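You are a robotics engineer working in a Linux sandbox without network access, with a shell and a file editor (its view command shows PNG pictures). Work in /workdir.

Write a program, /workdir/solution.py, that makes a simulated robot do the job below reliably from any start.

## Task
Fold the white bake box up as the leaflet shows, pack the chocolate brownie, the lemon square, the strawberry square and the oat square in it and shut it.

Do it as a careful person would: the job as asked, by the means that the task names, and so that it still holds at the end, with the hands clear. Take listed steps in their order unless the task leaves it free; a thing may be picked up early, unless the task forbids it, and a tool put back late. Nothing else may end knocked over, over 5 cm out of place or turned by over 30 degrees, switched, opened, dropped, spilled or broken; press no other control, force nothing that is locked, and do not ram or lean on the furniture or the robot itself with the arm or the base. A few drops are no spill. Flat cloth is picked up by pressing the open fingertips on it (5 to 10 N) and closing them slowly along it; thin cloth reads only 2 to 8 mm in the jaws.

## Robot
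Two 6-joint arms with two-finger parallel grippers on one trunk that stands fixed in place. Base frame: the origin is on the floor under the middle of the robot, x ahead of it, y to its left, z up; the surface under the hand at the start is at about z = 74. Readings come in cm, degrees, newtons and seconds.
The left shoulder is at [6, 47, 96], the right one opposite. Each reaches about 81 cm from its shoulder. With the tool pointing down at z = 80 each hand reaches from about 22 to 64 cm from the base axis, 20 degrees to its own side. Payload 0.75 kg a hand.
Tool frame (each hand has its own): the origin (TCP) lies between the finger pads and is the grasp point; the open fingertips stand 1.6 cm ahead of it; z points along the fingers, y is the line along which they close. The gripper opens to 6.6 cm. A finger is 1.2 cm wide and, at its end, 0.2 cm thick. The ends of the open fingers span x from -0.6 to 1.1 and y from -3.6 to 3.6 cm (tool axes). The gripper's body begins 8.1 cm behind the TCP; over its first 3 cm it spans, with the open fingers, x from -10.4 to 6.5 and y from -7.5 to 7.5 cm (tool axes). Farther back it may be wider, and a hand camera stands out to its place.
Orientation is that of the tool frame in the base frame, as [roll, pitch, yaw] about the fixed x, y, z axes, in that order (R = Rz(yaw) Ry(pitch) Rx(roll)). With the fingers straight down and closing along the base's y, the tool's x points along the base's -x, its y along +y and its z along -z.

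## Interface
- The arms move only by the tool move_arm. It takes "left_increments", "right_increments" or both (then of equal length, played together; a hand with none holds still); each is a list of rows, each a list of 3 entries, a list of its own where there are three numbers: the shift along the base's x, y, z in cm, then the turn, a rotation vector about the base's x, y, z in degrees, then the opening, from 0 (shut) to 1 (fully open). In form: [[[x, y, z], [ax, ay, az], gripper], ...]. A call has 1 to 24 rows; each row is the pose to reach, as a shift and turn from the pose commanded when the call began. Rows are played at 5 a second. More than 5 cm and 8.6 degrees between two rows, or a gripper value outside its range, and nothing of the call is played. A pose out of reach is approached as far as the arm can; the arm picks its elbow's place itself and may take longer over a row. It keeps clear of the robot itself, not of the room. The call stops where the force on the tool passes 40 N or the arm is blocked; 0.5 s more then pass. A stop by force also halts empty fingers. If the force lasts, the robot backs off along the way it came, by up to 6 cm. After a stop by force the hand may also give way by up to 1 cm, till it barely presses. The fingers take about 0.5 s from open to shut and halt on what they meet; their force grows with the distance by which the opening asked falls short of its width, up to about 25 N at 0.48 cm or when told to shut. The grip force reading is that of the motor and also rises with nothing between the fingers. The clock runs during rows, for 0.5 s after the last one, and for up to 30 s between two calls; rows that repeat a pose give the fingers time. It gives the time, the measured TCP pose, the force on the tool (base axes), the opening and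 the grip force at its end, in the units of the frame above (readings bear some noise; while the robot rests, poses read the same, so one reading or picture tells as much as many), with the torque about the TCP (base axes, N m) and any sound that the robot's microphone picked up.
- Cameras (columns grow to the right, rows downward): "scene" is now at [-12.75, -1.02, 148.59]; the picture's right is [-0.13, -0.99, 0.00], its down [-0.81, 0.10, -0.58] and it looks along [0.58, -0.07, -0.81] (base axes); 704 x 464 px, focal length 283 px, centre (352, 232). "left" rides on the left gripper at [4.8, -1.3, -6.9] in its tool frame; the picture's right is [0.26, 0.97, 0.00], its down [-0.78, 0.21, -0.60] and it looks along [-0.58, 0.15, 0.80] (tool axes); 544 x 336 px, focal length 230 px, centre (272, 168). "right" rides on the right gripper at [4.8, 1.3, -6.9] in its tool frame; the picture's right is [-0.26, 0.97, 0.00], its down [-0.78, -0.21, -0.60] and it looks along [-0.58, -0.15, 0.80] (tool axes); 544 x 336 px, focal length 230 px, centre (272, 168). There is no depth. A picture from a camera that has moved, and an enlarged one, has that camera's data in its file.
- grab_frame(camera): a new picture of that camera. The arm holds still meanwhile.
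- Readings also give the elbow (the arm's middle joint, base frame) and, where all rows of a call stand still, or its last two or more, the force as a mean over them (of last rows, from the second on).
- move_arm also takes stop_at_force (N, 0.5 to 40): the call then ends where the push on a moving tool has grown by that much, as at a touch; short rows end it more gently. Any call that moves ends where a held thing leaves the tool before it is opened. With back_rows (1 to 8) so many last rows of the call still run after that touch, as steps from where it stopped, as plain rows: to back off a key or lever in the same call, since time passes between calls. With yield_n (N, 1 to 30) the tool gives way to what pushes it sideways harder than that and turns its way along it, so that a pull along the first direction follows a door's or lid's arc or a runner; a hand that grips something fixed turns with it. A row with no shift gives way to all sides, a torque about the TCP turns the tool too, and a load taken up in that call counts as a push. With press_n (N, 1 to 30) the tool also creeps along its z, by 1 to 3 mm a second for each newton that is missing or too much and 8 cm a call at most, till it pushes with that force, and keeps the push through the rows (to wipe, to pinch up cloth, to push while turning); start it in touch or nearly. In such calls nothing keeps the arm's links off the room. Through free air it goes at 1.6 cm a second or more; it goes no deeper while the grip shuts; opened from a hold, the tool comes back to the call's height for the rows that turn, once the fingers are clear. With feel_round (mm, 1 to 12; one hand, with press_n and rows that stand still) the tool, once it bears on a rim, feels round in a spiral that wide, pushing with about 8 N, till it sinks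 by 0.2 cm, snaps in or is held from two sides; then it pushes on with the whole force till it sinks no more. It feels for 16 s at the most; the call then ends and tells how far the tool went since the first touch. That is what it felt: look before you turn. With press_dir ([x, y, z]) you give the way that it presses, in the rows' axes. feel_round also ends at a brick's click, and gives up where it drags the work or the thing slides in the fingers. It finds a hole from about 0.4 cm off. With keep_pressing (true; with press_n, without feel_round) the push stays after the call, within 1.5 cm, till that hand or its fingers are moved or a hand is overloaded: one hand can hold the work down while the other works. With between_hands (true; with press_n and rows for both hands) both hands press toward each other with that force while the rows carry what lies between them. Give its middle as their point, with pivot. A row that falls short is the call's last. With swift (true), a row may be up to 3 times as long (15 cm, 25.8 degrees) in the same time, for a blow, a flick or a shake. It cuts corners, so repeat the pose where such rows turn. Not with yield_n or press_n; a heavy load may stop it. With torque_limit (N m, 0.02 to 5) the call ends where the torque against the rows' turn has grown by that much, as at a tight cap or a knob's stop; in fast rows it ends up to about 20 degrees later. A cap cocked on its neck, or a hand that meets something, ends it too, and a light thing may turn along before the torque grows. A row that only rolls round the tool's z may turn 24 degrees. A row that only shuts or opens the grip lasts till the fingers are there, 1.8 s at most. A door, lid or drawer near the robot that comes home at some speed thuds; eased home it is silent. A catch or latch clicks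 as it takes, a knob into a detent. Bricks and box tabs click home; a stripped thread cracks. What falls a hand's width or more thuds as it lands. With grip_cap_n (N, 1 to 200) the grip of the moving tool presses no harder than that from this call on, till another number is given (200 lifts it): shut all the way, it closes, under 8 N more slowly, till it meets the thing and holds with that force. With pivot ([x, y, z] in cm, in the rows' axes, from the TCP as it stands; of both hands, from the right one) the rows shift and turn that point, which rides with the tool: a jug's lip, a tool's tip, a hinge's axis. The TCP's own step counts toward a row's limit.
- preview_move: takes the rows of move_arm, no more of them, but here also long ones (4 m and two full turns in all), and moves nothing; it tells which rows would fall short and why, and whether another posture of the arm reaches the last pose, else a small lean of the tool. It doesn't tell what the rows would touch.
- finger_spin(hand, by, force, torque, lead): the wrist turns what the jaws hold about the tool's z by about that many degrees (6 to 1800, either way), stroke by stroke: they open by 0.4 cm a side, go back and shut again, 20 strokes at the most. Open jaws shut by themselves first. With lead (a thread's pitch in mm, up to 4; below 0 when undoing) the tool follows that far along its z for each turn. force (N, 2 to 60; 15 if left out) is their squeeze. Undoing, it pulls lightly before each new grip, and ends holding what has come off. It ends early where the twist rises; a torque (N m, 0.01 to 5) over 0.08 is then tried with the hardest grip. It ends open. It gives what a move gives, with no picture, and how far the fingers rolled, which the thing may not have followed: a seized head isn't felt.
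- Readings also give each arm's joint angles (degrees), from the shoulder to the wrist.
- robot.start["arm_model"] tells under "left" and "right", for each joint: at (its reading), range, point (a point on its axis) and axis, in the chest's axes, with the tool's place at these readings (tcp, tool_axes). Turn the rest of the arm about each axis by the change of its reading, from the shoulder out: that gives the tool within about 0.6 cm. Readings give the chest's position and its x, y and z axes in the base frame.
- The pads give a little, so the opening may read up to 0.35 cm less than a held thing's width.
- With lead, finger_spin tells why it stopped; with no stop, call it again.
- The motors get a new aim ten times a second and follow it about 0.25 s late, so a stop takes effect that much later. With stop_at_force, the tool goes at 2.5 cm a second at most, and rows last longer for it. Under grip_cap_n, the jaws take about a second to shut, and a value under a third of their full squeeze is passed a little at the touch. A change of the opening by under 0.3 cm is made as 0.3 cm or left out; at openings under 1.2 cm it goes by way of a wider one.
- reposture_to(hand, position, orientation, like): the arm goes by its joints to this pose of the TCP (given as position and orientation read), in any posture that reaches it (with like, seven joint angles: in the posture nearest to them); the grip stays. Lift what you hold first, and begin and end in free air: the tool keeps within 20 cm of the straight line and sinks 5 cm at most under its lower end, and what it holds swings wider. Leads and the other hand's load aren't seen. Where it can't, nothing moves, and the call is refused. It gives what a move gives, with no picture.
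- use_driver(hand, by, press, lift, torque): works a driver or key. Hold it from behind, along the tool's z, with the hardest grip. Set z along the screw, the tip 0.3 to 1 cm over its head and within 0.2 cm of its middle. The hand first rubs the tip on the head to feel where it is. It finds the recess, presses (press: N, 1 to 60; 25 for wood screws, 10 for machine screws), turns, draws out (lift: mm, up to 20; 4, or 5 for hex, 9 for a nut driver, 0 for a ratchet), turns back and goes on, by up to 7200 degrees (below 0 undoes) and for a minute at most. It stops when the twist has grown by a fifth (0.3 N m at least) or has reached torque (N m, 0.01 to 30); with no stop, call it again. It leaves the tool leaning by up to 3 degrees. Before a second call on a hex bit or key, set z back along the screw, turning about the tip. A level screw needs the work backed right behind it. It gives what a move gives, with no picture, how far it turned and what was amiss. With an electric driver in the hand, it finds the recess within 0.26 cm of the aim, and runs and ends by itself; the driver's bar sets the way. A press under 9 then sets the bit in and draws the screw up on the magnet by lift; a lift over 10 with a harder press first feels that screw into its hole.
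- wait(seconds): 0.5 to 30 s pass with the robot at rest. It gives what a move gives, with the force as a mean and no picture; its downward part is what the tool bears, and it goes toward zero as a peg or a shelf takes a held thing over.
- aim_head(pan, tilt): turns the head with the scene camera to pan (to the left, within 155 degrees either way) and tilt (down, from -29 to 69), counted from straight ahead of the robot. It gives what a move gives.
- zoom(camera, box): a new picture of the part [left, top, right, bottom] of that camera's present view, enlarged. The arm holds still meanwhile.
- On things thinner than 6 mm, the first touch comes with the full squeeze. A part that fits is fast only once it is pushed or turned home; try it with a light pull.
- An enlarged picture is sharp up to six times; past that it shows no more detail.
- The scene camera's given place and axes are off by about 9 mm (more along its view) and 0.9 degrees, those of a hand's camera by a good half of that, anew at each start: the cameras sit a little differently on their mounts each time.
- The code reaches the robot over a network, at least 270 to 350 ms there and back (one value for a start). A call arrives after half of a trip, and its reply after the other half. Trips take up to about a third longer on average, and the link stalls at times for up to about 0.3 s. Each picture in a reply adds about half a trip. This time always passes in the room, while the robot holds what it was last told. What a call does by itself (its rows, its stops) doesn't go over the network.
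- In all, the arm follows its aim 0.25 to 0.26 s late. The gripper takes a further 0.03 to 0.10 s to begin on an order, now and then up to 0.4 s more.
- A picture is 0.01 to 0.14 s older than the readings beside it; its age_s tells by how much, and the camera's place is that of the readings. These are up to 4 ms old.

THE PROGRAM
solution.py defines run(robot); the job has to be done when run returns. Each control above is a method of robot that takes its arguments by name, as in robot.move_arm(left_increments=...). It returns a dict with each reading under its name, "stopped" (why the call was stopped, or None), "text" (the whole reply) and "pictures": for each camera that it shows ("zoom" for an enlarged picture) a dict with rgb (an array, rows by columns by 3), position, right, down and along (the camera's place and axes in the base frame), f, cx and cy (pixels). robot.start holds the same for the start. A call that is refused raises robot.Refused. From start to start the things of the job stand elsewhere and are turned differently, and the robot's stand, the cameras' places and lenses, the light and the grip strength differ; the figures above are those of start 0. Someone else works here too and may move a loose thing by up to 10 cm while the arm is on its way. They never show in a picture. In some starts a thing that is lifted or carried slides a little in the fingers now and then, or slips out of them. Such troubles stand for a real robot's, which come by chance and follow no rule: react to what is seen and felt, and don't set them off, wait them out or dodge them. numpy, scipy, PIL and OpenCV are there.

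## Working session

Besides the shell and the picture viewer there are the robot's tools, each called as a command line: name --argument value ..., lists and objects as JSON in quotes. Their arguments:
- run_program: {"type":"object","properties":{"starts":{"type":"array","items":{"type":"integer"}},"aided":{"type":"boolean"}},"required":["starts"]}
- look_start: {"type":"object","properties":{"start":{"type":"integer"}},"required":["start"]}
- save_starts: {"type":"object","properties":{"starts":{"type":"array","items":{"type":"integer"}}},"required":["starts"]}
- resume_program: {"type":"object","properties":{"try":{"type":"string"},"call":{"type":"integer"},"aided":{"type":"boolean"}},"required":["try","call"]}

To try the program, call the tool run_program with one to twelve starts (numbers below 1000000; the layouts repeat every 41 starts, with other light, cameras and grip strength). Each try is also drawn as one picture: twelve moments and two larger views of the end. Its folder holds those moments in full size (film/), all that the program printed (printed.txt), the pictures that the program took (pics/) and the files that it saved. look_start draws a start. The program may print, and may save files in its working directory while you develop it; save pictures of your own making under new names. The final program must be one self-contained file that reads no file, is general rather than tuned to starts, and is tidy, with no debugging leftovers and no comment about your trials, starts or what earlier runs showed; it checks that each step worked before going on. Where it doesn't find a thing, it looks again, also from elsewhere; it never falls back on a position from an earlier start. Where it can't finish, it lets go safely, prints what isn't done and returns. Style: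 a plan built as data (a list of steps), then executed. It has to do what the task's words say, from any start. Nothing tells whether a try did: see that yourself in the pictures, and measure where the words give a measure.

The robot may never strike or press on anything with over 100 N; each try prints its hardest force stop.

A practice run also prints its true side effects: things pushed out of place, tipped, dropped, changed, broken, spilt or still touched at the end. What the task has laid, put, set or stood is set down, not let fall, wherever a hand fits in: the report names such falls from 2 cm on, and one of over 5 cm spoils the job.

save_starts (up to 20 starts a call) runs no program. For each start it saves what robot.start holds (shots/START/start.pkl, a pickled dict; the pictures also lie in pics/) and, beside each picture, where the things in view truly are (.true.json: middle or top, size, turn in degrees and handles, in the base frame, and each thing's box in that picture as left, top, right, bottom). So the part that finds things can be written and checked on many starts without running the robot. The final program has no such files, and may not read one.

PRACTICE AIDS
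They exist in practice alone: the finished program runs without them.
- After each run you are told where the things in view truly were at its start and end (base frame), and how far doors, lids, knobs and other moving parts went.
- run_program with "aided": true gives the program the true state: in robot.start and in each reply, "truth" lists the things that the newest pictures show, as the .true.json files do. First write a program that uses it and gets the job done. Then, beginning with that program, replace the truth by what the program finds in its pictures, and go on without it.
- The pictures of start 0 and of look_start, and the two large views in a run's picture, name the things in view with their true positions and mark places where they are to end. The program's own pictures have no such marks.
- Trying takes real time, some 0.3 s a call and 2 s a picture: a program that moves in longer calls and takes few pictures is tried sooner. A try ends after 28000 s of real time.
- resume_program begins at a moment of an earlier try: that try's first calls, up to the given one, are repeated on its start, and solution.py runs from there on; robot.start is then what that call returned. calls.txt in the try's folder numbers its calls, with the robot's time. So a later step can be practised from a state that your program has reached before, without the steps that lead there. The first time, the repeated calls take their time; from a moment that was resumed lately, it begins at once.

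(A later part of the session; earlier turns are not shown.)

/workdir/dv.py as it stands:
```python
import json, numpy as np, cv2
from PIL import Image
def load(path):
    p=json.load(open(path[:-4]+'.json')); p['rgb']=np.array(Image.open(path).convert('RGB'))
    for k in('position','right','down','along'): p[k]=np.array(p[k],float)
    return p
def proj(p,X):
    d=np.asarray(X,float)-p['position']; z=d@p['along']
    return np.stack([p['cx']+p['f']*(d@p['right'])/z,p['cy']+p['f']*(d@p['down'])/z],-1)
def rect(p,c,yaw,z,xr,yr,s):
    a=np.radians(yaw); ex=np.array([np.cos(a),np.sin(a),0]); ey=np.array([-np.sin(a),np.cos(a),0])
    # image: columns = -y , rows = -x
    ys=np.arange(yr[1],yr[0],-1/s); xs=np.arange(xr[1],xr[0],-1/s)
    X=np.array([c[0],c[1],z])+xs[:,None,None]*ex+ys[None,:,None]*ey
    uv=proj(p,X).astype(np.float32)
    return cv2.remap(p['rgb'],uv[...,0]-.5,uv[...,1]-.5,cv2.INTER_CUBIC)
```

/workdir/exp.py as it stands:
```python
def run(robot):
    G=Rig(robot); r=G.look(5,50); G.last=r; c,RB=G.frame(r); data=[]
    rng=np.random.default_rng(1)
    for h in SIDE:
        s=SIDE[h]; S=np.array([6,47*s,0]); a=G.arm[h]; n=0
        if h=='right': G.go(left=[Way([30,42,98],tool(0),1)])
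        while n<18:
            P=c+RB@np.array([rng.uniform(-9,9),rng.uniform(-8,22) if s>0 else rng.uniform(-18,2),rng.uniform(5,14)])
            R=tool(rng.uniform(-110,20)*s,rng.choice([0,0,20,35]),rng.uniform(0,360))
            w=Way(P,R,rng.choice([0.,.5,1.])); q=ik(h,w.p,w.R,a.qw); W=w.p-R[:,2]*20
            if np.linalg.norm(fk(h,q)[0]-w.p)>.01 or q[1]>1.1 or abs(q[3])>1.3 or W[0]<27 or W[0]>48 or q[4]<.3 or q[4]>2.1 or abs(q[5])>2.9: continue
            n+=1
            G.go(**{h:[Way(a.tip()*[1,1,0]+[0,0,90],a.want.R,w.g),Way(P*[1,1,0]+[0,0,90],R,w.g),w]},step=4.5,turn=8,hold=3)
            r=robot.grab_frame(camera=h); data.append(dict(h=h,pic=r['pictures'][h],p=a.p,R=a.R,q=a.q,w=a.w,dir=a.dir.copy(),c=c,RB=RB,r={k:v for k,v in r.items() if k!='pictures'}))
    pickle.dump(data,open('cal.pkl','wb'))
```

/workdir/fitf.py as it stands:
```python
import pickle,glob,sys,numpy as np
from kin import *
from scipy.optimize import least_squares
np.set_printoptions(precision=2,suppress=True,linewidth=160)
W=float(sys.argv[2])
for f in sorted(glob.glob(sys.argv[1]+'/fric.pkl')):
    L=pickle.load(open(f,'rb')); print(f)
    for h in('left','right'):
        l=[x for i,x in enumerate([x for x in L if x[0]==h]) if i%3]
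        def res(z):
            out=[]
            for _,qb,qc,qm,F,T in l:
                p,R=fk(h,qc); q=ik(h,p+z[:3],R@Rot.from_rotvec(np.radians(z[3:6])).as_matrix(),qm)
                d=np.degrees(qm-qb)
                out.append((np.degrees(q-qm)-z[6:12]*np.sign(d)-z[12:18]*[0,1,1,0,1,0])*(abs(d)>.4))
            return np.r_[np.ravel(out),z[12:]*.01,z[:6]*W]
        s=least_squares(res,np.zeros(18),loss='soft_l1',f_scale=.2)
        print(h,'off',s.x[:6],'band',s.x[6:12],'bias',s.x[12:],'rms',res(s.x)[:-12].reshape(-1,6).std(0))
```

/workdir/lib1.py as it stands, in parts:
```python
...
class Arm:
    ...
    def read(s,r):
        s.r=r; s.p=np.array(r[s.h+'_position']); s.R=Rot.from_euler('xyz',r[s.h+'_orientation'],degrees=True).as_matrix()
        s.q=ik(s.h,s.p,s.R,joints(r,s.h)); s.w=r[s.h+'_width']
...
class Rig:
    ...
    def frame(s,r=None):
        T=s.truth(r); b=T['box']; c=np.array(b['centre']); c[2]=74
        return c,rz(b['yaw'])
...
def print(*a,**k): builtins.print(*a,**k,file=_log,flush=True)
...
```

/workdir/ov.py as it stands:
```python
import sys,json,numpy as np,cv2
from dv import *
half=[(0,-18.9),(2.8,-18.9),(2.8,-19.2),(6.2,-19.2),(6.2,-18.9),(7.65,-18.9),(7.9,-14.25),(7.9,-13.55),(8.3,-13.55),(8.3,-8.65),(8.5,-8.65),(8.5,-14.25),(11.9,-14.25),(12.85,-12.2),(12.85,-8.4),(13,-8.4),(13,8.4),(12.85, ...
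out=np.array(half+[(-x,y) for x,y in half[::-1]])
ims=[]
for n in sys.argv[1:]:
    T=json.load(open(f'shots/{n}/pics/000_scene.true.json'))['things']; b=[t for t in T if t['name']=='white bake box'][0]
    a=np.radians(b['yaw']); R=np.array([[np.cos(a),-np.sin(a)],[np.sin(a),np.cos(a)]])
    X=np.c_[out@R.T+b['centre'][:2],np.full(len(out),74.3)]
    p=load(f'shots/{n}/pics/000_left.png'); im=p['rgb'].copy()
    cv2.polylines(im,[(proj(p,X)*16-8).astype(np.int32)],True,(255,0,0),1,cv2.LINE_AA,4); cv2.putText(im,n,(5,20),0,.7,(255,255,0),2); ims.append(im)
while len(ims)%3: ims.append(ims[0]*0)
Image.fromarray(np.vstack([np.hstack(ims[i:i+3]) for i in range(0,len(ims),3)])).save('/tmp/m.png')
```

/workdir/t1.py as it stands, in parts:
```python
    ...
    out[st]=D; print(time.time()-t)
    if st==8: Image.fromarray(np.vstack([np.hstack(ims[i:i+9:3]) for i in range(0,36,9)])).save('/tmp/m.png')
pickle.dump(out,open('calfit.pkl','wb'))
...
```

```bash
cd /workdir
python3 - <<'E'
import json,pickle,numpy as np
from dv import *
ims=[]
for n in range(20):
    T=json.load(open(f'shots/{n}/pics/000_scene.true.json'))['things']; b=[t for t in T if t['name']=='white bake box'][0]
    s=pickle.load(open(f'shots/{n}/start.pkl','rb'))
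    print(n,b['centre'],b['yaw'],s['chest position'],s['head pan, tilt'],round(s['pictures']['scene']['f']),round(s['pictures']['left']['f']),end=' | ')
    p=load(f'shots/{n}/pics/000_scene.png'); im=rect(p,(0,0),0,74,(10,90),(-60,85),2.4).copy()
    for x in range(20,90,20): cv2.line(im,(0,int((90-x)*2.4)),(6,int((90-x)*2.4)),(0,255,0),1)
    for y in range(-40,85,20): cv2.line(im,(int((85-y)*2.4),0),(int((85-y)*2.4),6),(0,255,0) if y else (255,0,0),1)
    cv2.putText(im,str(n),(8,22),0,.7,(255,255,0),2); ims.append(im)
Image.fromarray(np.vstack([np.hstack(ims[i:i+4]) for i in range(0,20,4)])).save('/tmp/m.png')
E
```

```text
0 [35.9, 17.7, 74.1] -17.0 [0.0, 0.01, 96.01] [-7.3, 54.5] 283 230 | 1 [36.7, 26.0, 74.1] -16.0 [0.01, -0.0, 95.98] [-0.8, 58.4] 330 230 | 2 [32.4, 10.6, 74.1] -3.0 [0.01, 0.02, 95.99] [-0.1, 59.1] 324 230 | 3 [47.7, 26.5, 74.1] -16.0 [0.0, 0.0, 96.0] [5.1, 45.0] 270 230 | 4 [34.0, 7.1, 74.1] -34.0 [0.02, 0.01, 96.0] [-6.1, 63.2] 269 230 | 5 [32.4, 6.6, 74.1] -9.0 [0.01, -0.0, 96.0] [-16.7, 62.8] 282 230 | 6 [33.6, -3.8, 74.1] 24.0 [0.01, 0.01, 95.99] [-12.8, 53.7] 363 230 | 7 [29.8, 16.1, 74.1] 8.0 [-0.0, -0.01, 96.0] [3.8, 52.0] 342 230 | 8 [40.4, 20.9, 74.1] -14.0 [-0.01, 0.0, 96.01] [-5.8, 43.8] 341 230 | 9 [37.4, 17.1, 74.1] -17.0 [-0.0, -0.0, 96.0] [-0.9, 55.5] 351 230 | 10 [38.2, 12.4, 74.1] 11.0 [-0.01, -0.01, 95.99] [11.8, 49.9] 330 230 | 11 [32.5, 5.2, 74.1] -22.0 [-0.01, 0.0, 96.01] [-12.0, 50.8] 291 230 | 12 [39.9, 23.0, 74.1] -12.0 [0.01, -0.01, 95.98] [-5.6, 48.0] 269 230 | 13 [42.5, 7.3, 74.1] -9.0 [-0.01, -0.01, 95.99] [3.9, 49.4] 312 230 | 14 [45.2, 21.5, 74.1] -3.0 [0.0, -0.01, 96.0] [3.5, 64.9] 316 230 | 15 [41.9, 8.1, 74.1] -8.0 [0.01, 0.02, 96.01] [-4.2, 56.1] 264 230 | 16 [27.0, 19.4, 74.1] 11.0 [0.01, -0.0, 96.01] [-10.2, 63.1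] 340 230 | 17 [31.4, 14.8, 74.1] 4.0 [0.0, -0.02, 96.0] [-0.2, 58.7] 280 230 | 18 [48.1, 26.4, 74.1] -2.0 [0.0, 0.01, 96.0] [-11.6, 41.1] 323 230 | 19 [45.4, 14.6, 74.1] 2.0 [-0.0, -0.03, 96.0] [-2.3, 54.7] 280 230 | 
```

View /tmp/m.png

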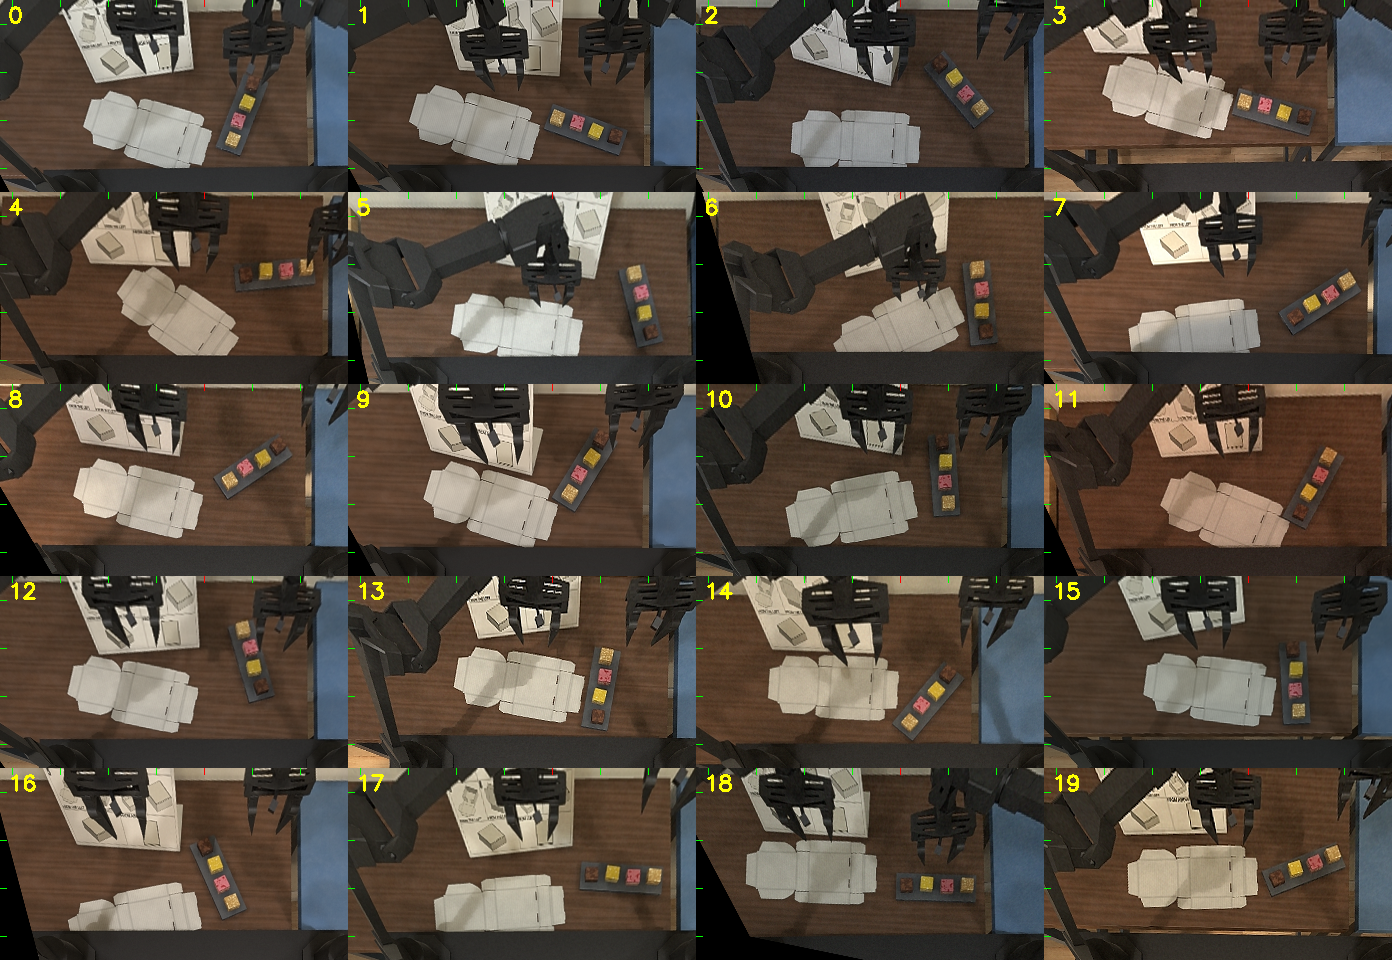

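```bash
cd /workdir; mkdir -p old src; mv lib0.py fitf.py fitf2.py prim.py ov.py old/; cat > src/a_base.py <<'E'
"""Fold the white bake box, pack the four cakes in it and shut it.

Lengths are in cm, forces in N, joint values and rotation vectors in radians,
all other angles in degrees.
"""
from dataclasses import dataclass, field, replace

import cv2
import numpy as np
from scipy.spatial.transform import Rotation

TABLE = 74.0
UP = np.array([0.0, 0.0, 1.0])


class Trouble(Exception):
    """A step has not worked."""


# --------------------------------------------------------------------------
# Rotations
# --------------------------------------------------------------------------

def unit(v):
    return v / (np.linalg.norm(v, axis=-1, keepdims=True) + 1e-12)


def rotation(vector):
    return Rotation.from_rotvec(vector).as_matrix()


def rotation_vector(R):
    return Rotation.from_matrix(R).as_rotvec()


def turn(axis, degrees):
    return rotation(unit(np.asarray(axis, float)) * np.radians(degrees))


def angle_between(A, B):
    return np.degrees(np.linalg.norm(rotation_vector(A @ B.T)))


def about_y(a):
    c, s = np.cos(a), np.sin(a)
    return np.array([[c, 0, s], [0, 1, 0], [-s, 0, c]])


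def about_z(a):
    c, s = np.cos(a), np.sin(a)
    return np.array([[c, -s, 0], [s, c, 0], [0, 0, 1]])


def heading(degrees):
    return about_z(np.radians(degrees))[:, 0]


def bearing(v):
    return np.degrees(np.arctan2(v[1], v[0]))


def pointing_down(closing):
    """The tool's axes with the fingers straight down and closing along a level direction."""
    return np.column_stack([np.cross(UP, closing), closing, -UP])


def leaning(toward, degrees):
    """The turn that carries the wrist over toward a level direction."""
    return turn(np.cross(UP, toward), degrees)


# --------------------------------------------------------------------------
# The arms
# --------------------------------------------------------------------------

SIDE = {"left": 1, "right": -1}
UPPER_ARM, ELBOW_OFFSET, FOREARM, HAND = 30.585, np.radians(11.23), 30.0, 19.97
JOINT_LOW = np.radians([-175, -104, 2, -175, -105, -175])
JOINT_HIGH = np.radians([175, 70, 178, 175, 126, 175])
FULL_GAP = 6.6


def shoulder(hand):
    return np.array([6.0, 47.0 * SIDE[hand], 96.0])


def chain(hand, q):
    """The TCP, the tool's axes, and each joint's axis and a point on it."""
    s, root = SIDE[hand], shoulder(hand)
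    waist = about_z(-s * q[0])
    elbow = root + waist @ about_y(q[1] + ELBOW_OFFSET)[:, 2] * UPPER_ARM
    forearm = waist @ about_y(q[1] + q[2])
    wrist = elbow + forearm[:, 2] * FOREARM
    rolled = forearm @ about_z(-s * q[3])
    R = rolled @ about_y(q[4]) @ about_z(-s * q[5])
    axes = np.array([-s * UP, waist[:, 1], waist[:, 1], -s * forearm[:, 2], rolled[:, 1], -s * R[:, 2]])
    return wrist + R[:, 2] * HAND, R, axes, np.array([root, root, elbow, wrist, wrist, wrist])


def forward(hand, q):
    return chain(hand, q)[:2]


def inverse(hand, p, R, near=np.array([0, 0, 0, 0, 1.5, 0])):
    """The joint values for a tool pose, with the elbow up and the wrist nearest to a posture."""
    s, d = SIDE[hand], p - R[:, 2] * HAND - shoulder(hand)
    span = np.clip(np.linalg.norm(d), 1.0, UPPER_ARM + FOREARM - 1e-3)
    slope = np.arctan2(np.hypot(d[0], d[1]), d[2])
    q1 = -s * np.arctan2(d[1], d[0])
    q2 = slope - np.arccos((UPPER_ARM ** 2 + span ** 2 - FOREARM ** 2) / (2 * UPPER_ARM * span)) - ELBOW_OFFSET
    q3 = slope + np.arccos((FOREARM ** 2 + span ** 2 - UPPER_ARM ** 2) / (2 * FOREARM * span)) - q2
    M = (about_z(-s * q1) @ about_y(q2 + q3)).T @ R
    bend, roll, spin = np.arccos(np.clip(M[2, 2], -1, 1)), np.arctan2(M[1, 2], M[0, 2]), np.arctan2(M[2, 1], -M[2, 0])
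    wrists = np.array([[-s * roll, bend, -s * spin], [-s * (roll + np.pi), -bend, -s * (spin + np.pi)]])
    change = (wrists - near[3:] + np.pi) % (2 * np.pi) - np.pi
    return np.r_[q1, q2, q3, near[3:] + change[np.argmin(np.abs(change).sum(1))]]


def gravity_torques(hand, q):
    """What the links' weight puts on each joint, in N m."""
    tcp, _, axes, points = chain(hand, q)
    root, elbow, wrist = points[1:4]
    links = [(0.79, root + 0.7 * (elbow - root), 2), (0.32, elbow + 0.35 * (wrist - elbow), 3),
             (0.41, elbow + 0.83 * (wrist - elbow), 4), (0.115, wrist + 0.23 * (tcp - wrist), 5),
             (0.6, wrist + 0.65 * (tcp - wrist), 6)]
    torques = np.zeros(6)
    for mass, middle, joints in links:
        torques[:joints] -= 0.0981 * mass * np.cross(axes, middle - points)[:joints, 2]
    return torques


def fingertip(side, width):
    """A fingertip (side -1 or 1), or the point between them (0), in the tool's frame."""
    return np.array([0.25, side * width / 2, 1.6])


def hand_spheres(hand, width):
    """Balls (x, y, z, radius) that fill the gripper above its fingers, in the tool's frame."""
    balls = [(0, y, -9.8, 2.5) for y in (-5.4, -2.7, 0, 2.7, 5.4)]
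    balls += [(0.2, s * (width / 2 + 1.3), -5.6, 2.4) for s in (-1, 1)]
    balls += [(0, 0, -13, 4), (0, 0, -16.5, 3.6), (0, 0, -20, 3.8), (-7.8, 0, -10.6, 3.2), (-4.2, 0, -12.5, 2.4),
              (5.0, -1.3 * SIDE[hand], -7.4, 1.8)]
    return np.array(balls, float)


def finger_spheres(width):
    return np.array([(0.25, s * (width / 2 + 0.5 * r), z, r) for s in (-1, 1)
                     for z, r in ((1.0, 0.6), (-0.2, 1.0), (-1.7, 1.5), (-3.4, 2.0))])


def arm_spheres(hand, q, width):
    """Balls that fill a whole arm, in the base frame; the fingers' eight come first."""
    tcp, R, _, points = chain(hand, q)
    balls = np.vstack([finger_spheres(width), hand_spheres(hand, width)])
    balls[:, :3] = balls[:, :3] @ R.T + tcp
    links = [np.c_[np.linspace(a, b, 8), np.full(8, r)] for a, b, r in ((*points[2:4], 4.0), (*points[1:3], 5.0))]
    return np.vstack([balls, *links])

E
cat > src/b_box.py <<'E'

# --------------------------------------------------------------------------
# The box: x runs across it, y from its front to the lid, the origin lies
# under the middle of its floor
# --------------------------------------------------------------------------

CARD = 0.3


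@dataclass
class Panel:
    """A part of the flat blank."""
    parent: str     # the panel that it hangs on
    crease: tuple   # the middle of that crease
    out: tuple      # the way from the crease to the panel's far edge
    outline: list
    cut: list       # which sides of the outline are cut edges

    def __post_init__(self):
        self.crease, self.out = np.array([*self.crease, 0.0]), np.array([*self.out, 0.0])
        self.outline = np.array(self.outline, float)
        self.axis = np.cross(self.out, UP)
        self.length = ((self.outline - self.crease[:2]) @ self.out[:2]).max()
        self.hull = cv2.convexHull(np.float32(self.outline))[:, 0].astype(float)


def blank_panels():
    def whole(half):
        return half + [(-x, y) for x, y in half[::-1]]

    inner = [(7.9, -14.25), (7.65, -18.9), (6.2, -18.9), (6.0, -19.2), (3.0, -19.2), (2.8, -18.9)]
    panels = {
        "floor": Panel(None, (0, 0), (0, 1), whole([(8.15, -8.65), (8.15, 8.65)]), []),
        "front wall": Panel("floor", (0, -8.65), (0, -1), whole([(8.3, -8.65), (8.3, -13.55)]), [0, 2]),
        "wall top": Panel("front wall", (0, -13.55), (0, -1), whole([(7.9, -13.55), (7.9, -14.25)]), []),
        "inner wall": Panel("wall top", (0, -14.25), (0, -1), whole(inner), [0, 1, 3, 5, 7, 9, 10]),
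        "back wall": Panel("floor", (0, 8.65), (0, 1), whole([(8.15, 8.65), (8.15, 13.65)]), [0, 2]),
        "lid": Panel("back wall", (0, 13.65), (0, 1), whole([(7.75, 13.65), (7.75, 29.95)]), []),
        "lid flap": Panel("lid", (0, 29.95), (0, 1), whole([(7.25, 29.95), (6.05, 34.05)]), [0, 1, 2]),
    }
    side = [(8.15, -8.4), (13, -8.4), (13, 8.4), (8.15, 8.4)]
    front_ear = [(8.5, -8.4), (8.5, -14.25), (11.9, -14.25), (12.85, -12.2), (12.85, -8.4)]
    back_ear = [(8.5, 8.4), (8.5, 14.1), (11.9, 14.1), (12.85, 12.1), (12.85, 8.4)]
    wing = [(7.75, 14.3), (8.6, 14.4), (9.3, 14.9), (10.3, 15.9), (11.8, 18.8), (11.8, 27.7), (7.75, 29.3)]
    for name, s in (("left", -1), ("right", 1)):
        flip = np.array([s, 1])
        panels[f"{name} side"] = Panel("floor", (8.15 * s, 0), (s, 0), side * flip, [1])
        panels[f"{name} front ear"] = Panel(f"{name} side", (10.7 * s, -8.4), (0, -1), front_ear * flip, [0, 1, 2, 3])
        panels[f"{name} back ear"] = Panel(f"{name} side", (10.7 * s, 8.4), (0, 1), back_ear * flip, [0, 1, 2, 3])
        panels[f"{name} lid wing"] = Panel("lid", (7.75 * s, 23.2), (s, 0), wing * flip, [2, 3, 4, 5])
    return panels


def cut_edge_points(spacing=0.35):
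    """Points along the blank's cut edges and slots: place, outward direction and panel number."""
    points = []
    for number, panel in enumerate(PANELS.values()):
        for k in panel.cut:
            a, b = panel.outline[k], panel.outline[(k + 1) % len(panel.outline)]
            length = np.linalg.norm(b - a)
            out = np.array([b[1] - a[1], a[0] - b[0]]) / length
            out *= np.sign(out @ (a - panel.outline.mean(0)))
            for u in np.linspace(0.2, length - 0.2, max(2, int(length / spacing))):
                points.append((*(a + (b - a) * u / length), 0, *out, 0, number))
    for x in np.arange(3.0, 6.1, spacing):
        points += [(s * x, y, 0, 0, out, 0, 0) for s in (-1, 1) for y, out in ((-7.7, -1), (-8.15, 1))]
    points = np.array(points)
    return points[:, :3], points[:, 3:6], points[:, 6].astype(int)


def lineage(name):
    return [name] + lineage(PANELS[name].parent) if name else []


PANELS = blank_panels()
NUMBER = {name: k for k, name in enumerate(PANELS)}
CARRIES = np.array([[other in lineage(name) for other in PANELS] for name in PANELS])
EDGE_POINT, EDGE_OUT, EDGE_PANEL = cut_edge_points()


def panel_frames(folds):
    """Each panel's turn and shift from the flat blank's mid-plane into the box's frame."""
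    R, t = np.tile(np.eye(3), (len(PANELS), 1, 1)), np.tile(UP * CARD / 2, (len(PANELS), 1))
    bends = rotation(np.array([p.axis for p in PANELS.values()]) * np.radians(folds)[:, None])
    for k, panel in enumerate(PANELS.values()):
        if panel.parent:
            j = NUMBER[panel.parent]
            R[k], t[k] = R[j] @ bends[k], t[j] + R[j] @ (panel.crease - bends[k] @ panel.crease)
    return R, t


def hidden_by_panels(points, owners, eye, frames):
    hidden = np.zeros(len(points), bool)
    for k, (panel, R, t) in enumerate(zip(PANELS.values(), *frames)):
        a, b = (eye - t) @ R, (points - t) @ R
        crossing = np.flatnonzero((a[2] * b[:, 2] < 0) & (owners != k))
        at = a[:2] + (b[crossing, :2] - a[:2]) * (a[2] / (a[2] - b[crossing, 2]))[:, None]
        along, offset = np.roll(panel.hull, -1, 0) - panel.hull, at[:, None] - panel.hull
        hidden[crossing] |= (along[:, 0] * offset[..., 1] > along[:, 1] * offset[..., 0]).all(1)
    return hidden

E
cat > src/c_sight.py <<'E'

# --------------------------------------------------------------------------
# Seeing the box
# --------------------------------------------------------------------------

FINGER_HULL = [(1.7, (-0.6, 0.9), (-0.1, 0.3)), (-3.8, (-1.9, 2.2), (-0.2, 2.3)), (-6.0, (-2.5, 2.6), (-1.0, 3.6))]


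def sample(image, uv):
    rows = np.float32(uv).reshape(len(uv), -1, 2)
    if not rows.size:
        return np.zeros(uv.shape[:-1] + image.shape[2:], image.dtype)
    values = cv2.remap(image, rows[..., 0], rows[..., 1], cv2.INTER_LINEAR, borderMode=cv2.BORDER_REPLICATE)
    return values.reshape(uv.shape[:-1] + image.shape[2:])


class Shot:
    """A picture, with its camera and with the arms as they stood."""

    def __init__(self, picture, hand, arms):
        self.hand, self.rgb = hand, picture["rgb"]
        self.f, self.centre = picture["f"], np.array([picture["cx"], picture["cy"]]) - 0.5
        self.R = np.array([picture["right"], picture["down"], picture["along"]], float).T
        self.p = np.array(picture["position"], float)
        self.arms = {name: (arm.q_read, arm.width) for name, arm in arms.items()}
        grey = cv2.GaussianBlur(self.rgb.astype(np.float32).mean(2), (0, 0), 0.8)
        self.grey = grey / np.float32(np.percentile(grey, 95))
        self.blocked = np.zeros(grey.shape, np.uint8)
        if hand:
            tcp, R = forward(hand, arms[hand].q_read)
            self.R, self.p = R.T @ self.R, (self.p - tcp) @ R

    def pixels(self, seen):
        """Where points that are given in the camera's frame lie in the picture."""
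        return seen[..., :2] / np.maximum(seen[..., 2:], 0.5) * self.f + self.centre

    def clear(self, uv):
        inside = (uv > 2).all(-1) & (uv < np.array(self.grey.shape[::-1]) - 3).all(-1)
        return inside & (sample(self.blocked, uv) == 0)


class Sight:
    """One estimate, with its uncertainty, of the arms' and cameras' errors and of the box's place and folds.

    Each arm has six joint offsets and a turn and shift of its camera; the scene camera has a turn and shift.
    """
    PART = {"left": slice(0, 12), "right": slice(12, 24), "scene": slice(24, 30), "place": slice(30, 33),
            "folds": slice(33, 33 + len(PANELS))}
    SHAKE = np.array([0.002] * 3 + [0.04] * 3)

    def __init__(self):
        arm = np.r_[np.radians([1, 1, 1, 3, 2, 3]), [0.006] * 3, [0.4] * 3]
        spread = np.r_[arm, arm, [0.012] * 3, [0.8] * 3, 2, 2, 3, [0.01] * len(PANELS)]
        self.x, self.P = np.zeros(len(spread)), np.diag(spread ** 2)

    def offsets(self, hand):
        return self.x[self.PART[hand]][:6]

    @property
    def place(self):
        return self.x[self.PART["place"]].copy()

    @property
    def folds(self):
        return self.x[self.PART["folds"]].copy()

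    def fold(self, name):
        return self.folds[NUMBER[name]]

    def forget(self, index, value, spread):
        self.x[index] = value
        self.P[index], self.P[:, index] = 0, 0
        self.P[index, index] = np.square(spread)

    def expect_place(self, place, spread):
        self.forget(np.r_[self.PART["place"]], place, [spread, spread, 2.5 * spread])

    def expect_fold(self, name, angle, spread):
        self.forget(self.PART["folds"].start + NUMBER[name], angle, spread)

    def camera(self, shot, x=None):
        """The true axes and place of a shot's camera in the base frame."""
        x = self.x if x is None else x
        error = x[self.PART[shot.hand or "scene"]]
        if not shot.hand:
            return rotation(error[:3]) @ shot.R, shot.p + error[3:]
        tcp, R = forward(shot.hand, shot.arms[shot.hand][0] + error[:6])
        return R @ rotation(error[6:9]) @ shot.R, tcp + R @ (shot.p + error[9:])

    def eye(self, shot, x):
        """The same in the box's frame."""
        (R, p), place = self.camera(shot, x), x[self.PART["place"]]
        box = about_z(np.radians(place[2]))
        return box.T @ R, (p - [*place[:2], TABLE]) @ box

    def eye_slopes(self, shot, x):
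        """How the camera's turn, its shift and the folds follow each entry of the estimate."""
        R, p = self.eye(shot, x)
        slopes = np.zeros((6 + len(PANELS), len(x)))
        slopes[6:, self.PART["folds"]] = np.eye(len(PANELS))
        for k in np.r_[self.PART[shot.hand or "scene"], self.PART["place"]]:
            moved, shifted = self.eye(shot, x + 1e-4 * np.eye(len(x))[k])
            slopes[:6, k] = np.r_[(R.T @ moved)[[2, 0, 1], [1, 2, 0]], shifted - p] / 1e-4
        return slopes

    def block_arms(self, shot):
        """Mark the parts of the picture that the robot covers."""
        R, p = self.camera(shot)
        shot.blocked[:] = 0
        for hand, (q, width) in shot.arms.items():
            q = q + self.offsets(hand)
            if hand == shot.hand:
                tcp, axes = forward(hand, q)
                for s in (-1, 1):
                    rings = [[(x, s * (y + width / 2), z) for x in xs for y in ys] for z, xs, ys in FINGER_HULL]
                    for a, b in zip(rings, rings[1:]):
                        seen = (np.linspace(a, b, 6).reshape(-1, 3) @ axes.T + tcp - p) @ R
                        cv2.fillConvexPoly(shot.blocked, cv2.convexHull(np.int32(shot.pixels(seen))), 1)
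                continue
            for *middle, radius in arm_spheres(hand, q, width):
                seen = (middle - p) @ R
                if seen[2] > radius:
                    size = shot.f * (radius + 0.7) * np.linalg.norm(seen) / seen[2] ** 2
                    cv2.circle(shot.blocked, tuple(map(int, shot.pixels(seen))), int(size), 1, -1)
        shot.blocked = cv2.dilate(shot.blocked, np.ones((11, 11), np.uint8))

    @staticmethod
    def outline(shot, R, p, folds):
        """The cut edges as the camera sees them: points, pixels, outward normals there, and which are in view."""
        frames = panel_frames(folds)
        turns, shifts = frames[0][EDGE_PANEL], frames[1][EDGE_PANEL]
        face = np.sign(((p - shifts) * turns[:, :, 2]).sum(1))
        points = np.einsum("nij,nj->ni", turns, EDGE_POINT + np.outer(face, UP * CARD / 2)) + shifts
        out = np.einsum("nij,nj->ni", turns, EDGE_OUT)
        seen = (points - p) @ R
        uv = shot.pixels(seen)
        normal = unit((shot.pixels(seen + 0.05 * np.cross(out, turns[:, :, 2]) @ R) - uv)[:, ::-1] * [1, -1])
        normal *= np.sign((normal * (shot.pixels(seen + 0.05 * out @ R) - uv)).sum(1))[:, None]
        return points, uv, normal, (seen[:, 2] > 2) & ~hidden_by_panels(points, EDGE_PANEL, p, frames)

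    def rough_fit(self, shot, x):
        """The likeliest of many guesses at where the camera stands to the box."""
        R, p = self.eye(shot, x)
        points, _, normal, shown = self.outline(shot, R, p, x[self.PART["folds"]])
        points, normal, slopes = points[shown], normal[shown], self.eye_slopes(shot, x)[:6]
        spread = slopes @ self.P @ slopes.T + np.diag(self.SHAKE ** 2)
        root, random = np.linalg.cholesky(spread), np.random.default_rng(0)
        pixels_per_cm = shot.f / np.median(np.linalg.norm(points - p, axis=1))
        best = np.zeros(6)
        for scale, blur in ((1.2, 0.5), (0.4, 0.3), (0.15, 0.15)):
            soft = cv2.GaussianBlur(np.minimum(shot.grey, 0.7), (0, 0), max(1.5, blur * pixels_per_cm))
            slope = np.dstack([cv2.Sobel(soft, -1, 1, 0), cv2.Sobel(soft, -1, 0, 1)])
            draws = np.vstack([best, best + scale * random.standard_normal((700, 6))])
            moves = draws @ root.T
            uv = shot.pixels((points - p - moves[:, None, 3:]) @ (R @ rotation(moves[:, :3])))
            score = (np.maximum(-(sample(slope, uv) * normal).sum(-1), 0) * shot.clear(uv)).sum(1)
            best = draws[np.argmax(score * (1 - 0.004 * (draws ** 2).sum(1)))]
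        return x + self.P @ slopes.T @ np.linalg.solve(spread, root @ best)

    def match(self, shot, x, reach):
        """Pair edge points with the steps from light to dark that lie within reach (pixels) of them."""
        _, uv, normal, shown = self.outline(shot, *self.eye(shot, x), x[self.PART["folds"]])
        which = np.flatnonzero(shown & shot.clear(uv))
        uv, normal, steps = uv[which], normal[which], np.arange(-reach - 1, reach + 1.1, 0.5)
        profile = sample(shot.grey, uv[:, None] + steps[:, None] * normal[:, None])
        drop, steps = profile[:, :-4] - profile[:, 4:], steps[2:-2]
        k = np.clip(np.argmax(drop * np.exp(-0.5 * (steps / reach) ** 2), 1), 1, len(steps) - 2)
        a, b, c = (drop[np.arange(len(k)), k + i] for i in (-1, 0, 1))
        offset = steps[k] + 0.5 * np.clip((a - c) / (2 * (a - 2 * b + c) - 1e-9), -1, 1)
        return which, uv + offset[:, None] * normal, normal, np.clip(b / 0.15, 0, 1) ** 2

    def equations(self, shot, x, matched, reach):
        """The normal equations of one shot's matches, and each match's weight."""
        which, targets, normal, strength = matched
        (R, p), folds = self.eye(shot, x), x[self.PART["folds"]]
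        points, (turns, shifts) = self.outline(shot, R, p, folds)[0][which], panel_frames(folds)
        seen = (points - p) @ R
        miss = ((shot.pixels(seen) - targets) * normal).sum(1)
        pull = shot.f / seen[:, 2:] * np.c_[normal, -(normal * seen[:, :2]).sum(1) / seen[:, 2]]
        axes = np.einsum("kij,kj->ki", turns, [panel.axis for panel in PANELS.values()])
        creases = np.einsum("kij,kj->ki", turns, [panel.crease for panel in PANELS.values()]) + shifts
        swing = np.radians(np.cross(axes, points[:, None] - creases)) * CARRIES[EDGE_PANEL[which], :, None]
        J = np.c_[np.cross(pull, seen), -pull @ R.T, np.einsum("ni,nki->nk", pull @ R.T, swing)]
        noise = np.hypot(0.8, 0.04 * np.linalg.norm(pull, axis=1))
        weight = strength / (1 + (miss / (noise * reach / 4)) ** 2) ** 2
        A, b = J.T @ (J * (weight / noise ** 2)[:, None]), J.T @ (weight * miss / noise ** 2)
        shake = self.SHAKE * (1 if shot.hand else 0.05)
        loss = A[:, :6] @ np.linalg.inv(A[:6, :6] + np.diag(shake ** -2))
        slopes = self.eye_slopes(shot, x)
        return slopes.T @ (A - loss @ A[:6]) @ slopes, slopes.T @ (b - loss @ b[:6]), weight

    def refine(self, shots, x):
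        """The estimate that best fits the shots and what is known, its uncertainty, and the last shot's weights."""
        known = np.linalg.inv(self.P)
        for reach in (10, 7, 5, 4, 4):
            matches = [self.match(shot, x, reach) for shot in shots]
            for _ in range(2):
                parts = [self.equations(shot, x, m, reach) for shot, m in zip(shots, matches)]
                total = known + sum(part[0] for part in parts)
                x = x - np.linalg.solve(total, known @ (x - self.x) + sum(part[1] for part in parts))
        return x, np.linalg.inv(total), parts[-1][2]

    def see(self, shot):
        """Take a shot in, if the box is found in it."""
        self.block_arms(shot)
        x, P, weight = self.refine([shot], self.rough_fit(shot, self.x))
        shot.found = (weight > 0.3).sum(), len(weight)
        if (weight > 0.3).sum() < max(25, 0.5 * len(weight)):
            return False
        self.x, self.P = x, (P + P.T) / 2
        return True

    def top_view(self, shot, height, scale, x_range=(10, 90), y_range=(-70, 90)):
        """The picture laid onto a level plane, rows along the base's x, and each pixel's place."""
        R, p = self.camera(shot)
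        x, y = np.meshgrid(np.arange(*x_range, 1 / scale), np.arange(*y_range, 1 / scale), indexing="ij")
        places = np.dstack([x, y, np.full(x.shape, height)])
        uv = shot.pixels((places - p) @ R)
        return sample(shot.rgb, uv).astype(np.float32), shot.clear(uv), places

    def search(self, shot):
        """Find the flat blank anywhere on the table by its light shape on dark ground."""
        self.block_arms(shot)
        rgb, clear, places = self.top_view(shot, TABLE + CARD, 2)
        grey = rgb.min(2)
        light = np.float32(np.clip(3.5 * grey / np.percentile(grey[clear], 97) - 1.75, -0.5, 0.5) * clear)
        best = (-np.inf, None)
        for yaw in range(-90, 91, 2):
            shape = np.zeros((161, 161), np.uint8)
            for panel in PANELS.values():
                corners = panel.outline @ about_z(np.radians(yaw))[:2, :2].T * 2 + 80
                cv2.fillPoly(shape, [np.int32(np.round(corners[:, ::-1]))], 1)
            rim = cv2.dilate(shape, np.ones((9, 9), np.uint8)) - shape
            score = cv2.filter2D(light, -1, np.float32(shape / shape.sum() - rim / rim.sum()),
                                 borderType=cv2.BORDER_CONSTANT)
            at = np.unravel_index(np.argmax(score), score.shape)
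            if score[at] > best[0]:
                best = (score[at], (*places[at][:2], yaw))
        self.expect_place(best[1], 1.0)

E
cat > t3.py <<'E'
import pickle,sys,time,json
from PIL import Image
exec(''.join(open('src/'+f).read() for f in('a_base.py','b_box.py','c_sight.py')))
np.set_printoptions(precision=2,suppress=True,linewidth=170)
class A:
    def __init__(s,r,h):
        R=Rotation.from_euler('xyz',r[h+'_orientation'],degrees=True).as_matrix()
        s.q_read=inverse(h,np.array(r[h+'_position']),R,np.radians(np.delete(r[h+'_joint angles'],2))); s.width=r[h+'_width']
def arms(r): return {h:A(r,h) for h in SIDE}
def draw(S,shot):
    im=shot.rgb.copy(); im[shot.blocked>0]=im[shot.blocked>0]//2+np.uint8([0,0,60])
    m=S.match(shot,S.x,4); w=S.equations(shot,S.x,m,4)[2]; uv=S.outline(shot,*S.eye(shot,S.x),S.folds)[1][m[0]]
    for u,k in zip(uv,w): cv2.circle(im,tuple(np.int32(u+.5)),1,(0,255,0) if k>.3 else(255,0,0),-1)
    return im
if __name__=='__main__':
  for n in range(20):
    r=pickle.load(open(f'shots/{n}/start.pkl','rb')); S=Sight(); t=time.time()
    b=[t for t in json.load(open(f'shots/{n}/pics/000_scene.true.json'))['things'] if t['name']=='white bake box'][0]
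    sh=Shot(r['pictures']['scene'],None,arms(r)); S.search(sh); p0=S.place; ok=[S.see(sh)]; f=[sh.found]; ims=[cv2.resize(draw(S,sh),(544,336))]
    for h in SIDE: sh=Shot(r['pictures'][h],h,arms(r)); ok.append(S.see(sh)); f.append(sh.found); ims.append(draw(S,sh))
    tr=np.r_[b['centre'][:2],b['yaw']]; print(n,p0-tr,S.place-tr,[('%d/%d'%x) for x in f],'%.1f'%(time.time()-t))
    if n==6: keep=ims
    if n==14: Image.fromarray(np.vstack([np.hstack(keep),np.hstack(ims)])).save('/tmp/m.png')
E
python3 t3.py
```

```text
Traceback (most recent call last):
  File "/workdir/t3.py", line 20, in <module>
    for h in SIDE: sh=Shot(r['pictures'][h],h,arms(r)); ok.append(S.see(sh)); f.append(sh.found); ims.append(draw(S,sh))
                                                                                                             ~~~~^^^^^^
  File "/workdir/t3.py", line 12, in draw
    m=S.match(shot,S.x,4); w=S.equations(shot,S.x,m,4)[2]; uv=S.outline(shot,*S.eye(shot,S.x),S.folds)[1][m[0]]
  File "<string>", line 424, in match
  File "<string>", line 269, in sample
ValueError: cannot reshape array of size 0 into shape (0,newaxis,2)
```

```bash
cd /workdir; python3 - <<'E'
s=open('src/c_sight.py').read()
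s=s.replace("""    rows = np.float32(uv).reshape(len(uv), -1, 2)
    if not rows.size:
        return np.zeros(uv.shape[:-1] + image.shape[2:], image.dtype)
""","""    if not uv.size:
        return np.zeros(uv.shape[:-1] + image.shape[2:], image.dtype)
    rows = np.float32(uv).reshape(len(uv), -1, 2)
""")
open('src/c_sight.py','w').write(s)
E
python3 t3.py
```

```text
0 [-2.4 -1.2  1. ] [-1.32 -0.49 -0.27] ['385/576', '0/59', '0/0'] 0.9
1 [-1.2 -1.   0. ] [-1.2 -1.   0. ] ['24/571', '75/163', '5/90'] 0.9
2 [-1.9  0.4 -1. ] [-1.9  0.4 -1. ] ['278/576', '0/0', '3/99'] 0.9
3 [0.3 0.  2. ] [0.3 0.  2. ] ['144/436', '0/0', '0/0'] 0.9
4 [-0.5 -2.1  0. ] [-0.5 -2.1  0. ] ['287/575', '60/380', '0/20'] 0.9
5 [-0.4  0.9  1. ] [-0.4  0.9  1. ] ['36/483', '0/96', '0/0'] 0.9
6 [ 1.9 -2.2  0. ] [ 1.39 -0.7  -0.5 ] ['77/452', '127/248', '0/0'] 0.8
7 [ 1.7 -1.1 -2. ] [ 1.7 -1.1 -2. ] ['29/576', '17/238', '0/0'] 0.9
8 [ 0.6 -0.4  0. ] [ 0.72 -0.58 -0.08] ['511/576', '7/292', '0/0'] 0.9
9 [0.6 1.4 1. ] [0.6 1.4 1. ] ['25/565', '230/472', '0/102'] 0.8
10 [ 0.3  0.6 -1. ] [ 0.3  0.6 -1. ] ['145/576', '0/0', '0/0'] 0.7
11 [ 0.  -2.2  0. ] [ 0.  -2.2  0. ] ['12/576', '0/0', '0/0'] 0.7
12 [-0.4 -0.5  0. ] [ 0.09 -0.18 -0.05] ['445/576', '226/429', '12/109'] 0.8
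13 [ 1.5 -0.8 -1. ] [ 0.77 -1.12 -0.97] ['477/543', '27/406', '0/0'] 0.8
14 [-2.2 -1.  -1. ] [-2.16 -0.87 -0.25] ['434/507', '2/159', '0/82'] 0.8
15 [0.1 0.4 0. ] [0.1 0.4 0. ] ['33/571', '0/0', '0/0'] 0.8
16 [ 2.5  2.1 -7. ] [ 2.5  2.1 -7. ] ['16/576', '0/0', '4/79'] 0.8
17 [ 0.6 -0.3  0. ] [ 0.6 -0.3  0. ] ['77/576', '114/273', '0/0'] 0.9
18 [-1.6  3.1  0. ] [-1.61  2.24  0.91] ['469/536', '57/439', '0/0'] 0.9
19 [-0.9  0.9  0. ] [-0.9  0.9  0. ] ['176/490', '0/0', '0/0'] 0.9
```

```bash
cd /workdir; python3 - <<'E'
s=open('src/c_sight.py').read()
a=s.index("            for *middle, radius in arm_spheres"); b=s.index("        shot.blocked = cv2.dilate")
s=s[:a]+"""            balls = arm_spheres(hand, q, width)
            seen = (balls[:, :3] - p) @ R
            tangent = np.sqrt(np.maximum((seen ** 2).sum(1) - (balls[:, 3] + 0.7) ** 2, 0))
            shot.blocked |= cv2.resize(np.uint8((shot.rays(4) @ seen.T > tangent).any(2)), shot.grey.shape[::-1])
"""+s[b:]
s=s.replace('''    def clear(self, uv):''','''    def rays(self, every):
        """The directions of a grid of pixels in the camera's frame."""
        v, u = np.mgrid[:self.grey.shape[0]:every, :self.grey.shape[1]:every] + (every - 1) / 2
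        return unit(np.dstack([u - self.centre[0], v - self.centre[1], np.full(u.shape, self.f)]))

    def clear(self, uv):''')
open('src/c_sight.py','w').write(s)
E
cat > t4.py <<'E'
from t3 import *
n=1;r=pickle.load(open(f'shots/{n}/start.pkl','rb')); S=Sight(); sh=Shot(r['pictures']['scene'],None,arms(r)); S.search(sh)
x0=S.x.copy(); print((S.match(sh,x0,4)[3]>.5).sum()); x=S.rough_fit(sh,x0); print(x[24:33],(S.match(sh,x,4)[3]>.5).sum())
known=np.linalg.inv(S.P)
for reach in(10,7,5,4):
    m=S.match(sh,x,reach); A_,b,w=S.equations(sh,x,m,reach); x=x-np.linalg.solve(known+A_,known@(x-S.x)+b); print(reach,(w>.3).sum(),x[24:33])
E
python3 t4.py
```

```text
555
[ -0.     0.    -0.    -0.1   -0.18  -0.05  35.5   25.13 -15.8 ] 561
10 539 [  0.    -0.    -0.    -0.37  -0.28   0.04  35.92  25.29 -16.1 ]
7 547 [  0.    -0.    -0.    -0.4   -0.28  -0.04  35.99  25.3  -16.07]
5 510 [  0.    -0.    -0.    -0.43  -0.28  -0.07  36.01  25.28 -16.01]
4 427 [  0.    -0.    -0.    -0.5   -0.28  -0.07  36.06  25.2  -15.91]
```

```bash
cd /workdir; python3 - <<'E'
s=open('src/c_sight.py').read()
s=s.replace("""self.R = np.array([picture["right"], picture["down"], picture["along"]], float).T""","""self.R = Rotation.from_matrix(np.transpose([picture["right"], picture["down"], picture["along"]])).as_matrix()""")
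open('src/c_sight.py','w').write(s)
E
python3 t3.py; cat runs/011_start15/pics/040_zoom.json
```

```text
0 [-2.4 -1.2  1. ] [-0.98  0.03  0.13] ['481/576', '345/360', '145/151'] 1.0
1 [-1.2 -1.   0. ] [-0.63 -0.16 -0.13] ['511/576', '341/357', '69/80'] 0.9
2 [-1.9  0.4 -1. ] [-0.63 -0.28 -0.28] ['419/576', '266/268', '123/137'] 0.9
3 [0.3 0.  2. ] [0.36 0.31 0.67] ['376/431', '409/444', '66/66'] 0.8
4 [-0.5 -2.1  0. ] [-0.68 -0.57 -0.81] ['396/558', '376/377', '3/141'] 0.9
5 [-0.4  0.9  1. ] [-0.29  0.52  0.81] ['349/518', '265/279', '0/18'] 0.9
6 [ 1.9 -2.2  0. ] [ 0.26 -0.09 -0.29] ['269/458', '232/234', '61/62'] 0.9
7 [ 1.7 -1.1 -2. ] [-0.11 -0.7  -1.02] ['322/576', '233/236', '0/99'] 1.0
8 [ 0.6 -0.4  0. ] [-0.02  0.52  0.46] ['513/576', '363/380', '11/182'] 1.0
9 [0.6 1.4 1. ] [-0.33  0.68  0.04] ['504/556', '450/470', '98/99'] 1.0
10 [ 0.3  0.6 -1. ] [-0.23 -0.32 -0.37] ['504/576', '265/291', '101/115'] 1.0
11 [ 0.  -2.2  0. ] [-0.5  -0.75 -0.6 ] ['423/576', '319/337', '12/87'] 1.0
12 [-0.4 -0.5  0. ] [-0.18 -0.11 -0.17] ['498/576', '412/427', '39/56'] 1.0
13 [ 1.5 -0.8 -1. ] [-0.09 -0.18 -0.53] ['480/540', '374/375', '79/79'] 0.9
14 [-2.2 -1.  -1. ] [-1.53 -1.42 -0.43] ['438/507', '388/440', '14/83'] 0.9
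15 [0.1 0.4 0. ] [-0.31 -0.36 -0.32] ['462/548', '317/340', '47/51'] 1.0
16 [ 2.5  2.1 -7. ] [ 0.16  0.82 -0.64] ['308/576', '286/295', '27/27'] 1.0
17 [ 0.6 -0.3  0. ] [-0.4  -0.24  0.25] ['352/576', '273/274', '108/109'] 0.9
18 [-1.6  3.1  0. ] [-0.43  0.78  0.33] ['471/532', '426/437', '84/89'] 0.8
19 [-0.9  0.9  0. ] [-0.34 -0.18 -0.43] ['434/522', '431/447', '84/88'] 0.8
{"position": [-12.27, 0.73, 149.22], "right": [0.0864, -0.9963, 0.0], "down": [-0.7633, -0.0662, -0.6427], "along": [0.6403, 0.0555, -0.7661], "f": 1224.5, "cx": 387.3, "cy": 145.7, "age_s": 0.037}
```

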